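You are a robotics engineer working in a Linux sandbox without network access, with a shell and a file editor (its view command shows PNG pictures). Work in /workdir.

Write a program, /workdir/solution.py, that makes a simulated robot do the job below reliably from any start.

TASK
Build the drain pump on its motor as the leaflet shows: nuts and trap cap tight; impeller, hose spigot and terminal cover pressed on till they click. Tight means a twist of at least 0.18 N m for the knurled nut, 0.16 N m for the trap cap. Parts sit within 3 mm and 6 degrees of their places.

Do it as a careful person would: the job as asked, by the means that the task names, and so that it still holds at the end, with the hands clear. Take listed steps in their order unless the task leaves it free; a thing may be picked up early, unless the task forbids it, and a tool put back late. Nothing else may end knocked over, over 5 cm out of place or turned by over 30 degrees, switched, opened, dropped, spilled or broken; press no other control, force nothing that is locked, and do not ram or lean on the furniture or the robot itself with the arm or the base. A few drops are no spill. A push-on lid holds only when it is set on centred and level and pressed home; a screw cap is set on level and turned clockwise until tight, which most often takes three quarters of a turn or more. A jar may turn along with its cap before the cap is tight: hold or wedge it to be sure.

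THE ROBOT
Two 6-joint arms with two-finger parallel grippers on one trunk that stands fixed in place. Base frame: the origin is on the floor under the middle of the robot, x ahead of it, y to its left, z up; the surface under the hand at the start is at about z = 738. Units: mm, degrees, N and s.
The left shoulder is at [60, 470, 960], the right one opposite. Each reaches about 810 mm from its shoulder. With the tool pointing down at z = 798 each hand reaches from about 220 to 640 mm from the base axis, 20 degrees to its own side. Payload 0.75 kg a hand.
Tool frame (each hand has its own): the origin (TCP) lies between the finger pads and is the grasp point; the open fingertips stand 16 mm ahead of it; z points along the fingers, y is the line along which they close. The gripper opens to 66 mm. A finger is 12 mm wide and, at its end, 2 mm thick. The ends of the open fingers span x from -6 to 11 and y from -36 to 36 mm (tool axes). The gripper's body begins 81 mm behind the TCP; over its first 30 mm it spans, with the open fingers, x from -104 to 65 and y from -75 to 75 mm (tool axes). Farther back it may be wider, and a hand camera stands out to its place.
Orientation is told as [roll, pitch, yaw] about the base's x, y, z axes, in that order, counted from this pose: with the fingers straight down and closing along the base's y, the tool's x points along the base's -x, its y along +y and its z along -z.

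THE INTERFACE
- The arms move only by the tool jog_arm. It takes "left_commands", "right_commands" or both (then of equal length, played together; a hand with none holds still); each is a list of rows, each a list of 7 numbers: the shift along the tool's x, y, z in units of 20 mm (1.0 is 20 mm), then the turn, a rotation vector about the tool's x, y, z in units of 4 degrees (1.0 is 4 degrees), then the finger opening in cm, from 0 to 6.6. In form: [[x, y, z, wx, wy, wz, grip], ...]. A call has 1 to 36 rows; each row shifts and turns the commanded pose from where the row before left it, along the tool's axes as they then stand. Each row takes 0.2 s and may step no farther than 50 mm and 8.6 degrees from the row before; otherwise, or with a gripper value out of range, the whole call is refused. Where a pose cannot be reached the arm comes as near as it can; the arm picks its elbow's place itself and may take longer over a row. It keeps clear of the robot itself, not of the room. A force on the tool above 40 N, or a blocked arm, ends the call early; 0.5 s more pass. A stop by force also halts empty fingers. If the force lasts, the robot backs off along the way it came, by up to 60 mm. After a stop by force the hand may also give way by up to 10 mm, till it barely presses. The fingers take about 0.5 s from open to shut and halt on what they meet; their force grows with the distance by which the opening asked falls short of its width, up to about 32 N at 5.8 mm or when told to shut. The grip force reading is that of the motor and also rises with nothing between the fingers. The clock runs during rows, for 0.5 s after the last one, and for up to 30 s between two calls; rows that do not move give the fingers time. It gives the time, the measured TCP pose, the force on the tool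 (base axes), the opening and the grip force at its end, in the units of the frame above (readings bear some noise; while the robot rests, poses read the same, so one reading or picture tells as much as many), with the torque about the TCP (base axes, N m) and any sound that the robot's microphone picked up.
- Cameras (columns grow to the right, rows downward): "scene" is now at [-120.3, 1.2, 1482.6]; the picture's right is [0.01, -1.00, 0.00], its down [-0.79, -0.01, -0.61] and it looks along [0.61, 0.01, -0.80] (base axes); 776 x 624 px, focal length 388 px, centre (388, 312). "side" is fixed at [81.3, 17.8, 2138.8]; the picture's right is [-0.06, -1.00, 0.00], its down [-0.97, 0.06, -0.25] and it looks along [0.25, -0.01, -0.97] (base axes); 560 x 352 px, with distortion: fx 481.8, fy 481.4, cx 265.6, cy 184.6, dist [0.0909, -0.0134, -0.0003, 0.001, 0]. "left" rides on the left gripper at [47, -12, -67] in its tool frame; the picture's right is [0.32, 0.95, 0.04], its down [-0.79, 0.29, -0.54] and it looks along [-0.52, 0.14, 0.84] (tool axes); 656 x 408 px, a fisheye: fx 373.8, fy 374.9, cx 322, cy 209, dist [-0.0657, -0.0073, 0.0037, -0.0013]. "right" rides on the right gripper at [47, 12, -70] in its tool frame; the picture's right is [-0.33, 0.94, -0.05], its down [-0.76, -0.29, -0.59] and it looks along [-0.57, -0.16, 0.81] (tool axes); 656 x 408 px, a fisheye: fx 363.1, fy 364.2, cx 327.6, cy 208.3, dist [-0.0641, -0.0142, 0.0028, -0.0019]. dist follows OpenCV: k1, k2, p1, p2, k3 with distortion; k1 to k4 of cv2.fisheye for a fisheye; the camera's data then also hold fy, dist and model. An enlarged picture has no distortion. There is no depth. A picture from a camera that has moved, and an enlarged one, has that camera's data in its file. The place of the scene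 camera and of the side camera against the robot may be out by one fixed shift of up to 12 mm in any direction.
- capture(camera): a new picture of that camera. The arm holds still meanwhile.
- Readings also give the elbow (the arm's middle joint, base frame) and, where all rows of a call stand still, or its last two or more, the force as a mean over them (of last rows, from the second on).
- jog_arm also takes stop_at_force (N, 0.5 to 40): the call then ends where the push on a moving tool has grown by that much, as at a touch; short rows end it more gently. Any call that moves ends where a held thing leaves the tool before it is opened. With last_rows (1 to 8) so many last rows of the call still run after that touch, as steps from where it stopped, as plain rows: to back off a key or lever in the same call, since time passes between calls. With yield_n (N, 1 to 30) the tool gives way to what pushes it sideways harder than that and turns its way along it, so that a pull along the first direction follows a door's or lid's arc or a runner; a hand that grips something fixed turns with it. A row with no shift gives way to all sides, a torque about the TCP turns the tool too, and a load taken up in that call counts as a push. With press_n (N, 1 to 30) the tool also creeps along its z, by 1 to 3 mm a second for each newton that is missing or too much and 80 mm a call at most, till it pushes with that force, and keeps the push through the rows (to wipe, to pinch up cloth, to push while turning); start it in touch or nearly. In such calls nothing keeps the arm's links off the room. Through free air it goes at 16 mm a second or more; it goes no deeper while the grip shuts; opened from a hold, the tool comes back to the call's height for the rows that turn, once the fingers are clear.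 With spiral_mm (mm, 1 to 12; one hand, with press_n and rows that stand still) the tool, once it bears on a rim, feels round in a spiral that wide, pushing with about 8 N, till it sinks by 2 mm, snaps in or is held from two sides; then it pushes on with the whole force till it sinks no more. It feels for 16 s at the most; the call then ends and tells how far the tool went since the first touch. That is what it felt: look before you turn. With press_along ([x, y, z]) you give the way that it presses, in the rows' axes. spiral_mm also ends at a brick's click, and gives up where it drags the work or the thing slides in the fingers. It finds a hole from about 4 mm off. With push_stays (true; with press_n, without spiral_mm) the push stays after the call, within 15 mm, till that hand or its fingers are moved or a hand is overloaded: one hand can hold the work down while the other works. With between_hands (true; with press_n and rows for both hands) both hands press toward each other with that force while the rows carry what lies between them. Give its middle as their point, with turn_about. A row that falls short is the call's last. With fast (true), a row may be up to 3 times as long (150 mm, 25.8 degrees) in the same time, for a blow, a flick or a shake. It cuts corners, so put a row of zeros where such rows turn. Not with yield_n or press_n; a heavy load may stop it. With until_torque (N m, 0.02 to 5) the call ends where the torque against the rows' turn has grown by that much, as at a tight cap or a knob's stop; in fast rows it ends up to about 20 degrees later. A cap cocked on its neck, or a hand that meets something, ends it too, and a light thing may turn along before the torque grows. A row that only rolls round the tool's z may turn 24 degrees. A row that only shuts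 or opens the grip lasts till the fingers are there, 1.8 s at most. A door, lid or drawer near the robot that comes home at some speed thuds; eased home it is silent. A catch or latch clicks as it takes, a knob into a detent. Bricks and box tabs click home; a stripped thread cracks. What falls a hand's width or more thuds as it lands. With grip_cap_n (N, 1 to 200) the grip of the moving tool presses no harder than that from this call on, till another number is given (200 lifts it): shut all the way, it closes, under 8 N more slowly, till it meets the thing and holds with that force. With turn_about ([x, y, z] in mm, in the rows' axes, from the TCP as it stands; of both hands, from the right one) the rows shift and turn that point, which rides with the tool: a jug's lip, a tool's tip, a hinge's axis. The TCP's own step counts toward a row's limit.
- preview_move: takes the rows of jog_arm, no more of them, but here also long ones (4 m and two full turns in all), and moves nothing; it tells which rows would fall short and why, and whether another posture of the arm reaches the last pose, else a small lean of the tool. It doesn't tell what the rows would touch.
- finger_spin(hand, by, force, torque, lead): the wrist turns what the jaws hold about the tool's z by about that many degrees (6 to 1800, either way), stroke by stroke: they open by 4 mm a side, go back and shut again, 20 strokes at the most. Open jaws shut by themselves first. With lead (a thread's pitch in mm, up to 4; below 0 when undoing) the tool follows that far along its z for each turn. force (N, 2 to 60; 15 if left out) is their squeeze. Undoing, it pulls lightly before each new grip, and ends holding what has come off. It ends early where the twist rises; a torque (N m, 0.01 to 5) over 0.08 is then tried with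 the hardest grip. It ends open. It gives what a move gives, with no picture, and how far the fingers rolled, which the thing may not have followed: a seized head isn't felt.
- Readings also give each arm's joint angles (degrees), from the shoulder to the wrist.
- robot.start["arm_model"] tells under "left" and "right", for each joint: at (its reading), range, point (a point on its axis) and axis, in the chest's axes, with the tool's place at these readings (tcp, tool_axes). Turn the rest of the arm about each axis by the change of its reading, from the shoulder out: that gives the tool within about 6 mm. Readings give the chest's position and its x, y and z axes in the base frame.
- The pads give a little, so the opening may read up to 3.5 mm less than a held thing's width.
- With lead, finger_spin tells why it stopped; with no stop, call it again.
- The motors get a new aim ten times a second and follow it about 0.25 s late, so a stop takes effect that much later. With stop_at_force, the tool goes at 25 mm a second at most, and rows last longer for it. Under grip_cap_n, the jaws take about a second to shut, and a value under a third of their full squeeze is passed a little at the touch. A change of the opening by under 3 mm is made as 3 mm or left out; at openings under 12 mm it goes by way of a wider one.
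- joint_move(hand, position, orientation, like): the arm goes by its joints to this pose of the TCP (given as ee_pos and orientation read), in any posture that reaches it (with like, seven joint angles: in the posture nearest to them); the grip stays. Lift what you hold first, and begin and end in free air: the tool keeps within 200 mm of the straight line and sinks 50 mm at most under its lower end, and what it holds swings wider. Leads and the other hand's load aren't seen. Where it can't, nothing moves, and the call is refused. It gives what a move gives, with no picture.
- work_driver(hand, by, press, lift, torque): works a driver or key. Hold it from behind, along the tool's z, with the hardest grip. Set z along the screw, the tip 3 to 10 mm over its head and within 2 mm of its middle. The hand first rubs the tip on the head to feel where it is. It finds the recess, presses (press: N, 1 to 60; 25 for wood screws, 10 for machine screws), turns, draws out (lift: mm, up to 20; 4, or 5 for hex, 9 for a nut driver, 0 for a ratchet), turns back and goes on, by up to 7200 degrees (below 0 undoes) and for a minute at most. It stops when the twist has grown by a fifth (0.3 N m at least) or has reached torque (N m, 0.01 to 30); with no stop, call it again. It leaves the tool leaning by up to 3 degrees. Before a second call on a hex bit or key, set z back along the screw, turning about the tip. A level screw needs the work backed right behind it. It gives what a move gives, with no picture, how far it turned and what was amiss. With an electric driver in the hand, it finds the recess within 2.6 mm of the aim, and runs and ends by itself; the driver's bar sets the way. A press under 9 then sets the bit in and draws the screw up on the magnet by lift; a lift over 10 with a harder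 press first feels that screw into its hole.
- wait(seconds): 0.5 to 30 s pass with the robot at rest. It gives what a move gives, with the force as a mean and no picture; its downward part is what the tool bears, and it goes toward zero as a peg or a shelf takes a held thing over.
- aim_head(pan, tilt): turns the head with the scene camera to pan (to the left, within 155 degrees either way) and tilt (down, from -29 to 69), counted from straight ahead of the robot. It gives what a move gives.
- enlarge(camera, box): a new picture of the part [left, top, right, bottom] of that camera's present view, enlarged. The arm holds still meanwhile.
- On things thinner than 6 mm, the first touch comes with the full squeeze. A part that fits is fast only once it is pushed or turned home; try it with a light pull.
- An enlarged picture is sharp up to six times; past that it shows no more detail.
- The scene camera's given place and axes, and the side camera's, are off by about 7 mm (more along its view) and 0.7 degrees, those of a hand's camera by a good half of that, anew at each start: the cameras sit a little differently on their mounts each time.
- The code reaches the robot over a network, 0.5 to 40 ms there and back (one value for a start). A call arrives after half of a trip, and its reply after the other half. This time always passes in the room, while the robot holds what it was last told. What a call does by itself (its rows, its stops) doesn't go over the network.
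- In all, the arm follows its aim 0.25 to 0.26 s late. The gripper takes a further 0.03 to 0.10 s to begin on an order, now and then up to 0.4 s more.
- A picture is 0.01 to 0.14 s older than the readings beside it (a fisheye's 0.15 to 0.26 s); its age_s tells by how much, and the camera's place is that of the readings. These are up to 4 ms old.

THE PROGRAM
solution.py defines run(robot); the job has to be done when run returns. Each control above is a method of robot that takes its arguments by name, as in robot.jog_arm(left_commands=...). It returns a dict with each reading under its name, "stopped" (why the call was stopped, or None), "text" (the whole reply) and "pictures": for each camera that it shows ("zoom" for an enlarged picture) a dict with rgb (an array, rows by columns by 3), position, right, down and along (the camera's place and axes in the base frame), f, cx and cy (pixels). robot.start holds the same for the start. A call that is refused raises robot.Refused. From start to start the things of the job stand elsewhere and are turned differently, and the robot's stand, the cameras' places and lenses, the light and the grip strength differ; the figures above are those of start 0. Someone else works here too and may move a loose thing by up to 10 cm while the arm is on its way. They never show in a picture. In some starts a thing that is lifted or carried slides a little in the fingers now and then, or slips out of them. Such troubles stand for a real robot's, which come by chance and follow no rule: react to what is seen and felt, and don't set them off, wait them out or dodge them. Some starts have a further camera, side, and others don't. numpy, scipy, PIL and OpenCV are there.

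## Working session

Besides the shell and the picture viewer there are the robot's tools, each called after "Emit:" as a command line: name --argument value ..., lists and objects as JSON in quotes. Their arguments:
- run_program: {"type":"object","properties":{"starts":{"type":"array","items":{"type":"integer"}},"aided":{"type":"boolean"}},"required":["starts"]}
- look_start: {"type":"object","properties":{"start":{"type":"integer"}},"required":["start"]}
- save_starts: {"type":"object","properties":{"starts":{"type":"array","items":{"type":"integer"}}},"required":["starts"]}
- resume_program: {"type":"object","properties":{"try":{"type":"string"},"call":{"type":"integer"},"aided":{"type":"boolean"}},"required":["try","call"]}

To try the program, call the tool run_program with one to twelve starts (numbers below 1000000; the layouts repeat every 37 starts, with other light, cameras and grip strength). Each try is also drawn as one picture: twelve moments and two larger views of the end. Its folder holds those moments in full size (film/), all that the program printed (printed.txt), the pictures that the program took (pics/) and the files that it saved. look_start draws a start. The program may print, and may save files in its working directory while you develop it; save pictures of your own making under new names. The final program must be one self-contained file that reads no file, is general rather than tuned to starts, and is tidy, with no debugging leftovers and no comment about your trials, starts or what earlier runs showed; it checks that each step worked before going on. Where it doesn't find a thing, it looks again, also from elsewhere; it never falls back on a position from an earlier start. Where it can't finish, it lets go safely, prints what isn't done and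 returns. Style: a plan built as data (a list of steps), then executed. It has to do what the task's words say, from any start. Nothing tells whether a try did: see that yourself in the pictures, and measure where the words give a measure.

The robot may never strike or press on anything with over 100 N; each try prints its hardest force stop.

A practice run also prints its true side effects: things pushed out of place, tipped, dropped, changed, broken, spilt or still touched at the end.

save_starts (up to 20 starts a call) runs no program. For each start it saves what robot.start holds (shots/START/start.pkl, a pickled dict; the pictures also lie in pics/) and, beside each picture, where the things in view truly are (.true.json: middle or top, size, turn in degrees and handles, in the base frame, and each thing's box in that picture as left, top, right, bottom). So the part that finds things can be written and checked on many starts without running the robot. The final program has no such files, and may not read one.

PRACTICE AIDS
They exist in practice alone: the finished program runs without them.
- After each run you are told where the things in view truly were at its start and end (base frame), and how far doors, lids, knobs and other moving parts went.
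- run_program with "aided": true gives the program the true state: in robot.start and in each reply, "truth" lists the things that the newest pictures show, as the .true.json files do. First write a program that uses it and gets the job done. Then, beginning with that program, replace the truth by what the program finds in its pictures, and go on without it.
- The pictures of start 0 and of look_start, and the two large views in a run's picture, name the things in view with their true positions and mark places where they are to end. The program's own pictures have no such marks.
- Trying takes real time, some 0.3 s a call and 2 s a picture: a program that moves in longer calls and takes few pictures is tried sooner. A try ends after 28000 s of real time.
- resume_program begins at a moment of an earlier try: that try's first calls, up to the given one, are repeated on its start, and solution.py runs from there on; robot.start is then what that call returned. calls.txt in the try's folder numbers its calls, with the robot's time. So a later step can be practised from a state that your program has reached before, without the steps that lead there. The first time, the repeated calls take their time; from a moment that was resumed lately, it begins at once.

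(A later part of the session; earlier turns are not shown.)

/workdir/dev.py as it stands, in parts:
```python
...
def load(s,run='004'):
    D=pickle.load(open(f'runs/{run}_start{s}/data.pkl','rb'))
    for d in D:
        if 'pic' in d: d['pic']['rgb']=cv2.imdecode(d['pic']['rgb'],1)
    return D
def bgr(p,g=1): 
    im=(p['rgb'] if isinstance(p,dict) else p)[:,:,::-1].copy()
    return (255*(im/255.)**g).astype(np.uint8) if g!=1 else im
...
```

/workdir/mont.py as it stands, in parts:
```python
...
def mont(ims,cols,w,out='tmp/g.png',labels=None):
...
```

```bash
cd /workdir && cat src/c_parts.py src/d_kin.py src/e_est.py src/f_arm.py
```

```text
# ---------------------------------------------------------------- the pump, at its nominal size

STUDS = [tuple(60 * toward(angle * DEG)[:2]) for angle in (90, -35, 215)]

MOTOR = Model(
    [(0, 0, [(24, 6), (24, 46.6), (37, 46.6), (37, 54), (23.9, 54), (23.9, 56.8), (17.4, 56.8), (17, 45), (11, 45), (11, 12)])]
    + [(x, y, [(6.9, 6), (6.9, 90.3), (3, 90.3), (3, 114), (2.2, 115), (0, 115)]) for x, y in STUDS],
    [(-75, 75, -105, 80, 5.5, 6, 0), (-24.2, 24.2, -90, -56, 42, 45.7, 0), (-14.2, 14.2, -79.3, -65, 45.7, 51.4, 0),
     (-44, 44, -90.4, -88.6, 6, 44.2, 0), (-44, 44, -45.3, -43.5, 6, 44.2, 0),
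     (4, 10, -72.5, -71.9, 51.4, 60.8, 0), (-10, -4, -72.5, -71.9, 51.4, 60.8, 0)]
    + [(30, 68.5, -8.5, 8.5, 47, 53.7, heading(stud)) for stud in STUDS],
    [(-40, 40, -88, -46, 7, 42, 0), (-31, 31, -44, 12, 14, 35, 0), (-28, 28, -95, -90, 14, 35, 0)])


# ---------------------------------------------------------------- arm kinematics

UPPER_ARM, FOREARM, HAND_LENGTH = (59.55, 300.0), 300.0, 199.8
TOOL_AXES = np.array([[0.0, 0, 1], [0, 1, 0], [-1, 0, 0]])
FINGERS_DOWN = np.diag([-1.0, 1, -1])
JOINT_LOW = np.array([-170, -98, 14, -170, -100, -172]) * DEG
JOINT_HIGH = np.array([170, 67, 173, 170, 122, 172]) * DEG


def forward(q, shoulder, longer=(0, 0, 0)):
    r = rot(Z * q[0]) @ rot(Y * q[1])
    elbow = shoulder + r @ (UPPER_ARM[0], 0, UPPER_ARM[1] + longer[0])
    r = r @ rot(Y * (q[2] - 90 * DEG))
    wrist = elbow + r[:, 0] * (FOREARM + longer[1])
    r = r @ rot(X * q[3]) @ rot(Y * q[4]) @ rot(X * q[5])
    return pose(wrist + r[:, 0] * (HAND_LENGTH + longer[2]), r @ TOOL_AXES)


def inverse(tool, shoulder):
    """Joint angles with the elbow up and the wrist unflipped, or None out of reach."""
    x, y, z = tool[:3, 3] - HAND_LENGTH * tool[:3, 2] - shoulder
    upper, span = math.hypot(*UPPER_ARM), math.sqrt(x * x + y * y + z * z)
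    if not 60 < span < upper + FOREARM:
        return None
    bend, kink = math.acos((span ** 2 - upper ** 2 - FOREARM ** 2) / (2 * upper * FOREARM)), math.atan2(*UPPER_ARM)
    lean = math.atan2(math.hypot(x, y), z) - math.atan2(FOREARM * math.sin(bend), upper + FOREARM * math.cos(bend))
    q = [math.atan2(y, x), lean - kink, bend + kink]
    r = (rot(Z * q[0]) @ rot(Y * (q[1] + q[2] - 90 * DEG))).T @ tool[:3, :3] @ TOOL_AXES.T
    return np.array(q + [math.atan2(r[1, 0], -r[2, 0]), math.acos(np.clip(r[0, 0], -1, 1)), math.atan2(r[0, 1], r[0, 2])])


def jacobian(q, shoulder):
    """Shift (mm) and turn of the tool, in base axes, for a turn of each joint."""
    here = forward(q, shoulder)
    moved = [forward(q + step, shoulder) for step in 1e-5 * np.eye(6)]
    return 1e5 * np.array([np.r_[t[:3, 3] - here[:3, 3], rotvec(t[:3, :3] @ here[:3, :3].T)] for t in moved]).T


# ---------------------------------------------------------------- what is known, and how well

class Belief:
    """One Kalman filter over the errors of arms and cameras and the places of the things."""

    def __init__(self):
        self.state, self.covariance, self.slots = np.zeros(0), np.zeros((0, 0)), {}

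    def __getitem__(self, key):
        return self.state[self.slots[key]]

    def reset(self, key, value, deviation):
        if key not in self.slots:
            self.slots[key] = len(self.state) + np.arange(len(deviation))
            self.state = np.r_[self.state, np.zeros(len(deviation))]
            self.covariance = np.pad(self.covariance, (0, len(deviation)))
        at = self.slots[key]
        self.state[at] = value
        self.covariance[at] = self.covariance[:, at] = 0
        self.loosen(key, deviation)

    def loosen(self, key, deviation):
        self.covariance[self.slots[key], self.slots[key]] += np.square(deviation)

    def fade(self, key, share, deviation):
        at = self.slots[key]
        self.state[at] *= share
        self.covariance[at] *= share
        self.covariance[:, at] *= share
        self.loosen(key, np.multiply(deviation, math.sqrt(1 - share ** 2)))

    def _slope(self, predict, keys):
        back, slope = inv(predict()), np.zeros((6, len(self.state)))
        for i in np.concatenate([self.slots[key] for key in keys]):
            self.state[i] += 1e-5
            slope[:, i] = untwist(back @ predict()) * 1e5
            self.state[i] -= 1e-5
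        return slope

    def spread(self, predict, keys):
        """Twists of one standard deviation of a predicted pose."""
        slope = self._slope(predict, keys)
        sizes, axes = np.linalg.eigh(slope @ self.covariance @ slope.T)
        return axes * np.sqrt(np.maximum(sizes, 1e-12))

    def update(self, predict, keys, fit, gate=np.inf):
        """Takes in a fitted pose, unless it disagrees with the belief by more than the gate."""
        sizes, axes = np.linalg.eigh(fit.information)
        whiten, before = (axes * np.sqrt(np.maximum(sizes, 0))).T, self.state.copy()
        noise = np.eye(6) + whiten @ np.diag(MODEL_ERROR ** 2) @ whiten.T
        for _ in range(4):
            slope = whiten @ self._slope(predict, keys)
            miss = whiten @ untwist(inv(predict()) @ fit.pose) + slope @ (self.state - before)
            weight = np.linalg.inv(slope @ self.covariance @ slope.T + noise)
            gain = self.covariance @ slope.T @ weight
            step = before + gain @ miss - self.state
            self.state += step
            if norm(slope @ step) < 30:
                break
        if miss @ weight @ miss > gate:
            self.state = before
            return False
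        keep = np.eye(len(before)) - gain @ slope
        self.covariance = keep @ self.covariance @ keep.T + gain @ noise @ gain.T
        return True


MODEL_ERROR = np.r_[0.08, 0.08, 0.15, [0.05 * DEG] * 3]


# ---------------------------------------------------------------- one arm

class Trouble(Exception):
    """A move or a check did not come out as it should."""


class Arm:
    """Drives one hand to true poses, allowing for the arm's errors and its joints' friction."""
    # joint zeros, joint gains, sag, link lengths, shoulder shift, shoulder tilt
    ERRORS = np.r_[np.array([1.5, 1.5, 1.5, 3, 2, 2]) * DEG, [0.007] * 6, [0.6 * DEG] * 2, 1.5, 1.5, 1.0, [3.0] * 3, [0.4 * DEG] * 2]
    SLACK = np.r_[[0.35] * 3, [0.08 * DEG] * 3]
    STIFFNESS = np.array([43.0, 125, 160, 12, 42, 9]) * 1000    # N mm per radian
    WIDE = 66.0

    def __init__(self, robot, belief, side):
        self.robot, self.belief, self.side = robot, belief, side
        self.sign = 1 if side == "left" else -1
        self.shoulder = np.add(robot.start["chest position"], robot.start["arm_model"][side]["point"][1])
        self.keys = [(side, "errors"), (side, "slack"), (side, "mount")]
        for key, deviation in zip(self.keys, (self.ERRORS, self.SLACK, np.r_[[3.5] * 3, [0.3 * DEG] * 3])):
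            belief.reset(key, 0, deviation)
        self.q, self.lag, self.opening, self.sounds = None, np.zeros(6), self.WIDE, []
        self.friction = np.array([[-0.15, -2.65, -1.1, -0.15, -0.3, -0.22], [0.15, -0.1, 0.0, 0.15, 0.3, 0.22]]) * DEG
        self.read(robot.start)
        self.lens = robot.start["pictures"][side]
        self.bracket = inv(forward(self.q, self.shoulder)) @ View(self.lens).told

    def read(self, reply):
        side = self.side
        axes = Rotation.from_euler("xyz", reply[side + "_orientation"], degrees=True).as_matrix() @ FINGERS_DOWN
        q = inverse(pose(reply[side + "_ee_pos"], axes), self.shoulder)
        joints = np.delete(reply[side + "_joint angles"], 2) * DEG * [-self.sign, 1, 1, -self.sign, 1, -self.sign]
        q = joints if q is None or np.abs(q - joints).max() > 0.5 * DEG else q
        if self.q is not None:
            self.belief.fade(self.keys[1], math.exp(-0.05 - norm(q - self.q) / (25 * DEG)), self.SLACK)
        self.q, self.reply = q, reply
        self.width, self.force = reply[side + "_width"], np.array(reply[side + "_wrist_force"])
        self.torque = np.array(reply[side + "_torque"])
        self.sounds += [str(value) for key, value in reply.items() if key.startswith(("sound", "heard"))]

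    def tool(self, q=None):
        """The true pose of the tool at these joint readings."""
        q = self.q if q is None else q
        zeros, gains, sag, longer, shift, tilt = np.split(self.belief[self.keys[0]], [6, 12, 14, 17, 20])
        true = q + zeros + gains * (q - (0, 0.5, 1.2, 0, 1.5, 0))
        true[1:3] += sag * (self.load(q)[1:3] - 1)
        result = turned(forward(true, self.shoulder + shift, longer), (*tilt, 0), self.shoulder)
        return result @ twist(self.belief[self.keys[1]])

    def mount(self):
        return self.bracket @ twist(self.belief[self.keys[2]])

    def camera(self):
        return self.tool() @ self.mount()

    def joints_for(self, target):
        """The joint readings that put the tool truly at this pose, or None."""
        error = self.belief[self.keys[0]]
        aim = shifted(target, -error[17:20])
        for _ in range(4):
            q = inverse(aim, self.shoulder)
            if q is None:
                return None
            q = q - error[:6]
            miss = target @ inv(self.tool(q))
            aim = miss @ aim
            if norm(apply(miss, target[:3, 3]) - target[:3, 3]) < 0.02:
                break
        return q if (q > JOINT_LOW).all() and (q < JOINT_HIGH).all() else None

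    @staticmethod
    def load(q):
        """Weight borne by each joint, as a share of that with the arm well out."""
        forearm = math.sin(q[1] + q[2])
        return np.array([1, 0.75 * math.sin(q[1] + 0.2) + 0.46 * forearm, forearm, 1, 1, 1])

    def band(self, q):
        """How far the command leads each joint when it turns down and when it turns up."""
        return self.friction * (1 + np.array([0, 0.75, 1.0, 0, 0, 0]) * (self.load(q) - 1))

    def command(self, aims, opening=None, **options):
        """Sends joint commands as rows and keeps track of how far the joints trail them."""
        if opening is not None:
            self.opening = float(np.clip(opening, 0, self.WIDE))
        last, steps = self.q + self.lag, []
        for aim in aims:
            size = untwist(inv(forward(last, self.shoulder)) @ forward(aim, self.shoulder))
            count = int(max(norm(size[:3]) / 45, norm(size[3:]) / (8 * DEG))) + 1
            steps += [last + (aim - last) * (i + 1) / count for i in range(count)]
            last = aim
        for first in range(0, len(steps), 36):
            chunk = [self.q + self.lag] + steps[first:first + 36]
            poses = [forward(q, self.shoulder) for q in chunk]
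            rows = [untwist(inv(a) @ b) / np.repeat([20, 4 * DEG], 3) for a, b in zip(poses, poses[1:])]
            self.read(self.robot.jog_arm(**{self.side + "_commands": [[*map(float, row), self.opening / 10] for row in rows]}, **options))
            self.lag = chunk[-1] - self.q
            if self.reply["stopped"]:
                self.lag = self.band(self.q).mean(0)
                return False
        return True

    def follow(self, path, opening=None, push=None, rest=1, **options):
        """Leads the joints along a path of readings, with a force (N) of the tool on top."""
        aims, at, lead = [], self.q, np.clip(self.lag, *self.band(self.q))
        for q in path:
            low, high = self.band(q)
            moving = np.abs(q - at) > 0.025 * DEG
            lead = np.where(moving, np.where(q > at, high, low), lead)
            at = np.where(moving, q, at)
            aims.append(q + lead + (0 if push is None else self.strain(q, push)))
        return self.command(aims + aims[-1:] * rest, opening, **options)

    def strain(self, q, force):
        """The joints' deflection under a force at the fingertips."""
        wrench = np.r_[force, np.cross(16 * forward(q, self.shoulder)[:3, 2], force)]
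        return jacobian(q, self.shoulder).T @ wrench / self.STIFFNESS

    def line(self, start, target, step):
        """Joint readings along the straight way between two true poses."""
        shift, turn = target[:3, 3] - start[:3, 3], rotvec(target[:3, :3] @ start[:3, :3].T)
        count = int(max(norm(shift) / step, norm(turn) / (5 * DEG))) + 1
        path = [self.joints_for(pose(start[:3, 3] + share * shift, rot(share * turn) @ start[:3, :3]))
                for share in np.arange(1, count + 1) / count]
        if any(q is None for q in path):
            raise Trouble("the way is out of reach")
        return path

    def move(self, target, step=15.0, **options):
        return self.follow(self.line(self.tool(), target, step), **options)

    def look(self, point, half_angle):
        """An enlarged picture round a point of the tool's frame."""
        x, y, z = apply(inv(self.mount()), point)
        bent = math.atan2(math.hypot(x, y), z) / max(math.hypot(x, y), 1e-6) * self.lens["f"]
        rows, columns = self.lens["rgb"].shape[:2]
        half = half_angle * DEG * self.lens["f"]
        u, v = np.clip(self.lens["cx"] + bent * x, half, columns - half), np.clip(self.lens["cy"] + bent * y, 20, rows - 20)
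        box = [int(u - half), int(v - 20), int(u + half), int(v + 20)]
        return View(self.robot.enlarge(camera=self.side, box=box)["pictures"]["zoom"])
```

```bash
cd /workdir && cat exp.py dev.py mont.py dims.py
```

```text
import pickle,time
def run(robot):
    np.set_printoptions(precision=2,suppress=True,linewidth=170)
    log=open('log.txt','w'); D=[]
    def P(*a): print(*a,file=log,flush=True)
    B=Belief(); A={s:Arm(robot,B,s) for s in('left','right')}
    def jm(a,T):
        q=a.joints_for(T)
        if q is None: return False
        F=forward(q,a.shoulder)
        try: a.read(robot.joint_move(hand=a.side,position=F[:3,3].tolist(),orientation=Rotation.from_matrix(F[:3,:3]@FINGERS_DOWN).as_euler('xyz',degrees=True).tolist()))
        except robot.Refused as e: P('refused',e); return False
        a.read(robot.wait(seconds=.5)); a.lag=q-a.q; return True
    def down(p,yaw,lean=0): return pose(p,rot(Z*yaw)@rot(-Y*lean)@FINGERS_DOWN)
    for a in A.values(): jm(a,down([280,500*a.sign,1060],0))
    T=robot.capture(camera='scene')['truth']; m=[t for t in T if t['name']=='pump motor'][0]; sc=m['size'][1]/185
    M=upright([*m['centre'][:2],m['foot_top_z'][0]],m['yaw']*DEG)@pose([0,12.5*sc,0])
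    B.reset('w',[sc,*M[:3,3],m['yaw']*DEG],[.002,.3,.3,.3,.3*DEG])
    def keep(tag,a,v,**k): D.append(dict(tag=tag,pic=dict(rgb=cv2.imencode('.jpg',v.rgb,[1,97])[1],f=v.f,cx=v.centre[0]+.5,cy=v.centre[1]+.5,position=v.told[:3,3],right=v.told[:3,0],down=v.told[:3,1],along=v.told[:3,2]),cam=a.camera(),mount=a.mount(),w=B['w'].copy(),width=a.width,**k))
    for a in A.values():
        def pred():
            w=B['w']; W=inv(a.camera())@upright(w[1:4],w[4]); W[:3,3]/=w[0]; return W
        az=heading(M[:3,3]-a.shoulder)
        for dy,back,h,lean in((0,110,200,10),(-60,90,190,10),(60,90,220,15),(0,160,150,25),(140,40,200,20),(-140,40,200,20)):
            Tt=turned(down(M[:3,3]-back*toward(az)+Z*h,az+dy*DEG),-toward(az+90*DEG)*lean*DEG,M[:3,3]-back*toward(az)+Z*h)
            if not jm(a,Tt): continue
            v=a.look(apply(inv(a.tool()),M[:3,3]+Z*50),30); keys=a.keys+['w']; W=pred()
            f=v.find(MOTOR,W,B.spread(pred,keys)*1.5); f=v.find(MOTOR,f.pose,spread_about(np.eye(4),3,1.5))
            P(a.side,round(f.support,2),f.count,untwist(inv(W)@f.pose)*[1,1,1,57,57,57],B.update(pred,keys,f,60))
        for t in T:
            c=np.array(t['centre'])
            if c[1]*a.sign<0 or t['name'] in('pump motor','leaflet'): continue
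            az=heading(c-a.shoulder); far=norm((c-a.shoulder)[:2])>560; top=t.get('top_z') or t['foot_top_z'][1]
            for dy,back,h,lean in ((0,0,50,0),(70,30,50,10),(-70,50,55,25)) if not far else ((0,50,60,15),(20,60,55,25)):
                p=np.r_[c[:2],max(top+h,M[2,3]+105)]-back*toward(az+dy*DEG)
                if p[0]<290 and lean: p[2]+=60
                if not jm(a,down(p+Z*90,az+dy*DEG,lean*DEG)): continue
                a.move(down(p,az+dy*DEG,lean*DEG))
                keep(t['name'],a,a.look(apply(inv(a.tool()),c),30 if 'hous' in t['name'] else 15),truth=t)
                a.move(down(p+Z*90,az+dy*DEG,lean*DEG),30)
        jm(a,down([400,100*a.sign,980],-45*DEG*a.sign))
        for w in (66,40,20):
            a.follow([a.q],opening=w); keep('fingers',a,a.look([0,0,-10],38))
        rng=np.random.default_rng(1)
        if a.side=='right':
          for i in range(8):
            G=down([400+rng.uniform(-30,30),100*a.sign+rng.uniform(-30,30),930],-45*DEG*a.sign+rng.uniform(-1,1))
            def err(G): e=a.tool(); return np.r_[(e[:3,3]-G[:3,3])@rot(Z*a.q[0]),norm(rotvec(inv(G)@e))/DEG].round(1)
            a.move(shifted(G,[5,5,40])); o=[]
            for k in range(4): a.move(G); o.append(err(G))
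            for k in range(1,3): a.move(shifted(G,-Z*6*k),2); o.append(err(shifted(G,-Z*6*k)))
            P(*o)
          for yaw in (90,):
            G=turned(down([330,-80,1030],yaw*DEG),Y*45*DEG,np.array([330,-80,1030]))
            if jm(a,G):
                robot.aim_head(pan=0,tilt=40); keep('side',a,View(robot.enlarge(camera='scene',box=[330,190,570,400])['pictures']['zoom']),tool=a.tool())
        jm(a,down([280,500*a.sign,1060],0))
    pickle.dump(D,open('data.pkl','wb'))
import pickle,cv2,numpy as np,glob
from mont import mont
np.set_printoptions(precision=2,suppress=True,linewidth=170)
def load(s,run='004'):
    D=pickle.load(open(f'runs/{run}_start{s}/data.pkl','rb'))
    for d in D:
        if 'pic' in d: d['pic']['rgb']=cv2.imdecode(d['pic']['rgb'],1)
    return D
def bgr(p,g=1): 
    im=(p['rgb'] if isinstance(p,dict) else p)[:,:,::-1].copy()
    return (255*(im/255.)**g).astype(np.uint8) if g!=1 else im
def tru(T,n): return [t for t in T if t['name']==n][0]
def pproj(c,P):
    d=np.array(P)-c['position']; return np.stack([c['cx']+c['f']*d@c['right']/(d@c['along']),c['cy']+c['f']*d@c['down']/(d@c['along'])],-1)
import os
def src(*names):
    return '\n'.join(open(f).read() for f in sorted(glob.glob('/workdir/src/*.py')) if not names or os.path.basename(f)[0] in names)
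def overlay(view,items,g=0.6,k=1,crop=None,others=()):
    im=bgr(view.rgb,g)
    U=[view.samples(m,T,others,5/k)[0] for m,T in items]
    o=np.zeros(2)
    if crop and len(U[0]):
        lo=np.maximum(U[0].min(0)-crop,0).astype(int); hi=(U[0].max(0)+crop).astype(int); im=im[lo[1]:hi[1],lo[0]:hi[0]]; o=lo
    im=cv2.resize(im,None,fx=k,fy=k,interpolation=cv2.INTER_CUBIC)
    for uv,c in zip(U,[(0,255,0),(255,0,255),(0,255,255),(255,255,0)]*9):
        for p in (uv-o+0.5)*k-0.5: cv2.circle(im,(int(p[0]*16),int(p[1]*16)),12,c,-1,cv2.LINE_AA,4)
    return im
import sys,cv2,numpy as np,glob
def mont(ims,cols,w,out='tmp/g.png',labels=None):
    L=[]
    for i,im in enumerate(ims):
        if isinstance(im,str):
            lab=im.split('/')[-1]; im=cv2.imread(im)
        else: lab=labels[i] if labels else str(i)
        im=cv2.resize(im,(w,int(round(im.shape[0]*w/im.shape[1]))),interpolation=cv2.INTER_AREA if w<im.shape[1] else cv2.INTER_CUBIC)
        cv2.putText(im,lab,(2,12),0,0.45,(0,0,0),3);cv2.putText(im,lab,(2,12),0,0.45,(0,255,255),1)
        L.append(im)
    h=max(i.shape[0] for i in L)
    L=[np.pad(i,((0,h-i.shape[0]),(0,0),(0,0))) for i in L]
    while len(L)%cols: L.append(np.zeros_like(L[0]))
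    cv2.imwrite(out,np.vstack([np.hstack(L[i:i+cols]) for i in range(0,len(L),cols)]))
if __name__=='__main__':
    mont(sys.argv[3:],int(sys.argv[1]),int(sys.argv[2]))
from dev import *
exec(src('a','b'))
def motor(d):
    g=type('o',(),d)
    studs=[(0,g.sy0),(g.sx,g.sy),(-g.sx,g.sy)]
    L=[(0,0,[(g.br,2),(g.br,g.f0),(g.fr,g.f0),(g.fr,g.f1),(g.kr,g.f1),(g.kr,g.k1-g.kc),(g.kr-g.kc,g.k1),(g.wr+g.wc,g.k1),(g.wr,g.k1-g.wc),(g.wr,g.w0),(g.hr,g.w0),(g.hr,8),(0,8)])]
    L+=[(x,y,[(g.pr,g.pl),(g.pr,g.p1),(g.sr,g.p1),(g.sr,g.s1),(0,g.s1+1)]) for x,y in studs]
    B=[(-75,75,g.py-92.5,g.py+92.5,g.pl-0.01,g.pl,0),(-g.tx,g.tx,g.ty0,g.ty1,g.t0,g.t1,0),(-g.ux,g.ux,g.uy0,g.uy1,g.t1,g.u1,0),
       (-g.cx,g.cx,g.cy0,g.cy0+g.ct,g.c0,g.c1,0),(-g.cx,g.cx,g.cy1-g.ct,g.cy1,g.c0,g.c1,0),(g.vx0,g.vx1,g.vy-.3,g.vy+.3,g.u1,g.v1,0),(-g.vx1,-g.vx0,g.vy-.3,g.vy+.3,g.u1,g.v1,0)]
    B+=[(30,math.hypot(x,y)+g.al,-g.aw,g.aw,g.f0+.3,g.f1-.3,math.atan2(y,x)) for x,y in studs]
    K=[(-40,40,g.cy0+1,g.cy1-1,5,g.c1-2,0),(-31,31,-40,12,12,33,0),(-28,28,g.cy0-4,g.cy0,12,33,0)]
    return Model(L,B,K)
MOTOR=dict(sy0=63.5,sx=49,sy=-31,br=22,f0=41,f1=47,fr=37,kr=24,kc=1,k1=52,wr=16,wc=1,w0=42,hr=11,pr=7,pl=2,p1=88,sr=3,s1=114,py=-10,tx=24,ty0=-76,ty1=-44,t0=46,t1=51,ux=14,uy0=-66,uy1=-54,u1=57,cx=43,cy0=-81,cy1=-37,ct=2,c0=2,c1=46,vx0=4,vx1=10,vy=-60,v1=66,al=7,aw=9)
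def housing(d):
    g=type('o',(),d)
    studs=[(0,g.sy0),(g.sx,g.sy),(-g.sx,g.sy)]
    L=[(0,0,[(0,0),(g.r,0),(g.r,g.h-g.c),(g.r-g.c,g.h),(g.r2,g.h),(g.r2,g.h2),(g.r3,g.h2),(g.r3,g.h3-g.c3),(g.r3-g.c3,g.h3),(g.r4+g.c4,g.h3),(g.r4,g.h3-g.c4),(g.r4,g.h4),(0,g.h4)])]
    L+=[(x,y,[(g.hr,g.e0),(g.er,g.e0),(g.er,g.e1),(g.hr,g.e1),(g.hr,g.e0)]) for x,y in studs]
    L+=[(g.ox,g.oy,[(0,g.o0),(g.or1,g.o0),(g.or1,g.o1),(g.or2,g.o1),(g.or2,g.o2-g.oc),(g.or2-g.oc,g.o2),(g.or3+g.od,g.o2),(g.or3,g.o2-g.od),(g.or3,g.o3),(0,g.o3)])]
    B=[(30,math.hypot(x,y)-6,-g.aw,g.aw,g.e0+.3,g.e1-.3,math.atan2(y,x)) for x,y in studs]
    K=[(30,50,-8,8,g.o0+3,g.o1-6,math.atan2(g.oy,g.ox))]
    return Model(L,B,K)
HOUSING=dict(sy0=63.5,sx=49,sy=-31,r=35,h=50,c=2,r2=26,h2=64,r3=23,h3=76,c3=1.5,r4=18.5,c4=1,h4=48,hr=3.6,er=10,e0=41,e1=50,ox=52,oy=32,o0=14,o1=42,o2=55,or1=16,or2=12.5,oc=1,or3=9.2,od=0.8,o3=41,aw=5)
def cam_model(view,T,s):
    W=inv(view.told)@T; W[:3,3]/=s; return W
def fit_dims(make,d,obs,spread,widths=(3,2,1.5,1.2,1.2),fixed=(),prior=2.0):
    keys=[k for k in d if k not in fixed]; d=dict(d)
    for width in widths:
        m0=make(d); ms=[make({**d,k:d[k]+1e-4}) for k in keys]
        H=np.eye(len(keys))/prior**2; b=np.zeros(len(keys))
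        for o in obs:
            v=o['view']; f=v.refine(m0,o['W'],spread,widths=(width,)); o['W']=W=f.pose; o['fit']=f
            eye=inv(W)[:3,3]; step=4*norm(eye)/v.f
            P,Tn=m0.edges(eye,step); keep=v.shows(apply(W,P))&~m0.hides(eye,P)
            uv,n,ch=v.samples(m0,W,(),4)
            if len(uv)<12: continue
            Jd=[]
            for m in ms:
                P2=m.edges(eye,step)[0]
                Jd.append(((v.project(apply(W,P2[keep]))-uv)*n).sum(1)*1e4 if len(P2)==len(P) else np.zeros(len(uv)))
            Jd=np.array(Jd).T; Jp=np.einsum('nkc,nc->nk',ch,n)@spread
            off,st=v.edges_across(uv,n,int(3*width+1)); near=st*np.exp(-.5*(off/width)**2); w=near/(near.sum(1,keepdims=True)+.25)
            ww=w.sum(1); r=(w*off).sum(1)
            A=Jp.T@(Jp*ww[:,None])+np.eye(Jp.shape[1]); Bm=Jd.T@(Jp*ww[:,None])
            H+=Jd.T@(Jd*ww[:,None])-Bm@np.linalg.solve(A,Bm.T); b+=Jd.T@r-Bm@np.linalg.solve(A,Jp.T@r)
        x=np.linalg.solve(H,b)*1.5
        for k,e in zip(keys,x): d[k]+=e
        print(width,'support',np.mean([o['fit'].support for o in obs]).round(3),'max step',abs(x).max().round(2))
    sd=np.sqrt(np.diag(np.linalg.inv(H)))
    print(', '.join(f'{k}={d[k]:.2f}'+('?' if e>.3 else '') for k,e in zip(keys,sd)))
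    return d
```

```bash
cd /workdir && cat > t5.py <<'E'
from dev import *
D=load(9,'008')
for i,d in enumerate(D): print(i,d['tag'],d['w'].round(3),d['width'],d['pic']['f'], {k:v for k,v in d.get('truth',{}).items() if k in('centre','size','yaw')})
ims=[bgr(d['pic'],0.8) for d in D]
mont(ims[:24],6,320,'tmp/g.png',[f"{i} {d['tag']}" for i,d in enumerate(D)])
mont(ims[24:],6,320,'tmp/g2.png',[f"{i} {d['tag']}" for i,d in enumerate(D)][24:])
E
python t5.py
```

```text
0 magnet rotor [  0.94 437.72 -41.62 734.99  -1.62] 65.9 1146.2 {'centre': [396.0, 230.0, 765.0], 'size': [19.0, 19.0, 60.0], 'yaw': -138.0}
1 magnet rotor [  0.94 437.72 -41.62 734.99  -1.62] 65.9 1166.2 {'centre': [396.0, 230.0, 765.0], 'size': [19.0, 19.0, 60.0], 'yaw': -138.0}
2 magnet rotor [  0.94 437.72 -41.62 734.99  -1.62] 65.9 1153.4 {'centre': [396.0, 230.0, 765.0], 'size': [19.0, 19.0, 60.0], 'yaw': -138.0}
3 shaft seal [  0.94 437.72 -41.62 734.99  -1.62] 65.9 1126.9 {'centre': [296.0, 420.0, 742.0]}
4 shaft seal [  0.94 437.72 -41.62 734.99  -1.62] 65.9 1093.3 {'centre': [296.0, 420.0, 742.0]}
5 shaft seal [  0.94 437.72 -41.62 734.99  -1.62] 65.9 1054.0 {'centre': [296.0, 420.0, 742.0]}
6 gasket ring [  0.94 437.72 -41.62 734.99  -1.62] 65.9 1125.1 {'centre': [435.0, 402.0, 739.0]}
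7 gasket ring [  0.94 437.72 -41.62 734.99  -1.62] 65.9 1154.4 {'centre': [435.0, 402.0, 739.0]}
8 gasket ring [  0.94 437.72 -41.62 734.99  -1.62] 65.9 1130.4 {'centre': [435.0, 402.0, 739.0]}
9 pump housing [  0.94 437.72 -41.62 734.99  -1.62] 65.9 514.5 {'centre': [490.0, 173.0, 771.0], 'size': [123.0, 108.0, 71.0], 'yaw': -7.0}
10 pump housing [  0.94 437.72 -41.62 734.99  -1.62] 65.9 530.8 {'centre': [490.0, 173.0, 771.0], 'size': [123.0, 108.0, 71.0], 'yaw': -7.0}
11 pump housing [  0.94 437.72 -41.62 734.99  -1.62] 65.9 519.9 {'centre': [490.0, 173.0, 771.0], 'size': [123.0, 108.0, 71.0], 'yaw': -7.0}
12 check valve [  0.94 437.72 -41.62 734.99  -1.62] 65.9 1133.9 {'centre': [310.0, 19.0, 747.0], 'size': [17.0, 17.0, 24.0], 'yaw': -77.0}
13 check valve [  0.94 437.72 -41.62 734.99  -1.62] 65.9 1104.0 {'centre': [310.0, 19.0, 747.0], 'size': [17.0, 17.0, 24.0], 'yaw': -77.0}
14 check valve [  0.94 437.72 -41.62 734.99  -1.62] 65.9 1140.0 {'centre': [310.0, 19.0, 747.0], 'size': [17.0, 17.0, 24.0], 'yaw': -77.0}
15 knurled nut [  0.94 437.72 -41.62 734.99  -1.62] 65.9 1131.2 {'centre': [367.0, 260.0, 743.0], 'size': [23.0, 23.0, 15.0], 'yaw': -93.0}
16 knurled nut [  0.94 437.72 -41.62 734.99  -1.62] 65.9 1158.9 {'centre': [367.0, 260.0, 743.0], 'size': [23.0, 23.0, 15.0], 'yaw': -93.0}
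17 knurled nut [  0.94 437.72 -41.62 734.99  -1.62] 65.9 1136.5 {'centre': [367.0, 260.0, 743.0], 'size': [23.0, 23.0, 15.0], 'yaw': -93.0}
18 fingers [  0.94 437.72 -41.62 734.99  -1.62] 65.9 404.6 {}
19 fingers [  0.94 437.72 -41.62 734.99  -1.62] 40.0 404.6 {}
20 fingers [  0.94 437.72 -41.62 734.99  -1.62] 20.0 404.6 {}
21 coin strainer [  0.94 437.72 -41.63 734.97  -1.62] 65.9 1159.8 {'centre': [315.0, -353.0, 754.0], 'size': [35.0, 35.0, 38.0], 'yaw': -161.0}
22 coin strainer [  0.94 437.72 -41.63 734.97  -1.62] 65.9 1188.9 {'centre': [315.0, -353.0, 754.0], 'size': [35.0, 35.0, 38.0], 'yaw': -161.0}
23 coin strainer [  0.94 437.72 -41.63 734.97  -1.62] 65.9 1093.3 {'centre': [315.0, -353.0, 754.0], 'size': [35.0, 35.0, 38.0], 'yaw': -161.0}
24 impeller [  0.94 437.72 -41.63 734.97  -1.62] 65.9 1149.8 {'centre': [317.0, -415.0, 745.0], 'size': [41.0, 41.0, 21.0], 'yaw': -141.0}
25 impeller [  0.94 437.72 -41.63 734.97  -1.62] 65.9 1180.3 {'centre': [317.0, -415.0, 745.0], 'size': [41.0, 41.0, 21.0], 'yaw': -141.0}
26 impeller [  0.94 437.72 -41.63 734.97  -1.62] 65.9 1160.7 {'centre': [317.0, -415.0, 745.0], 'size': [41.0, 41.0, 21.0], 'yaw': -141.0}
27 knurled nut [  0.94 437.72 -41.63 734.97  -1.62] 65.9 1189.9 {'centre': [558.0, -189.0, 743.0], 'size': [23.0, 23.0, 15.0], 'yaw': 113.0}
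28 knurled nut [  0.94 437.72 -41.63 734.97  -1.62] 65.9 1174.7 {'centre': [558.0, -189.0, 743.0], 'size': [23.0, 23.0, 15.0], 'yaw': 113.0}
29 knurled nut [  0.94 437.72 -41.63 734.97  -1.62] 65.9 1156.1 {'centre': [550.0, -328.0, 743.0], 'size': [23.0, 23.0, 15.0], 'yaw': -21.0}
30 knurled nut [  0.94 437.72 -41.63 734.97  -1.62] 65.9 1178.4 {'centre': [550.0, -328.0, 743.0], 'size': [23.0, 23.0, 15.0], 'yaw': -21.0}
31 knurled nut [  0.94 437.72 -41.63 734.97  -1.62] 65.9 1163.5 {'centre': [550.0, -328.0, 743.0], 'size': [23.0, 23.0, 15.0], 'yaw': -21.0}
32 hose spigot [  0.94 437.72 -41.63 734.97  -1.62] 65.9 1164.4 {'centre': [490.0, -397.0, 751.0], 'size': [31.0, 31.0, 49.0], 'yaw': 49.0}
33 hose spigot [  0.94 437.72 -41.63 734.97  -1.62] 65.9 1186.1 {'centre': [490.0, -397.0, 751.0], 'size': [31.0, 31.0, 49.0], 'yaw': 49.0}
34 hose spigot [  0.94 437.72 -41.63 734.97  -1.62] 65.9 1171.8 {'centre': [490.0, -397.0, 751.0], 'size': [31.0, 31.0, 49.0], 'yaw': 49.0}
35 trap cap [  0.94 437.72 -41.63 734.97  -1.62] 65.9 1158.9 {'centre': [464.0, -197.0, 749.0], 'size': [53.0, 53.0, 27.0], 'yaw': -131.0}
36 trap cap [  0.94 437.72 -41.63 734.97  -1.62] 65.9 1184.1 {'centre': [464.0, -197.0, 749.0], 'size': [53.0, 53.0, 27.0], 'yaw': -131.0}
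37 trap cap [  0.94 437.72 -41.63 734.97  -1.62] 65.9 1170.9 {'centre': [464.0, -197.0, 749.0], 'size': [53.0, 53.0, 27.0], 'yaw': -131.0}
38 terminal cover [  0.94 437.72 -41.63 734.97  -1.62] 65.9 1158.0 {'centre': [378.0, -201.0, 744.0], 'size': [34.0, 21.0, 19.0], 'yaw': 60.0}
39 terminal cover [  0.94 437.72 -41.63 734.97  -1.62] 65.9 1181.3 {'centre': [378.0, -201.0, 744.0], 'size': [34.0, 21.0, 19.0], 'yaw': 60.0}
40 terminal cover [  0.94 437.72 -41.63 734.97  -1.62] 65.9 1161.7 {'centre': [378.0, -201.0, 744.0], 'size': [34.0, 21.0, 19.0], 'yaw': 60.0}
41 fingers [  0.94 437.72 -41.63 734.97  -1.62] 65.9 389.3 {}
42 fingers [  0.94 437.72 -41.63 734.97  -1.62] 40.0 389.3 {}
43 fingers [  0.94 437.72 -41.63 734.97  -1.62] 20.0 389.3 {}
```

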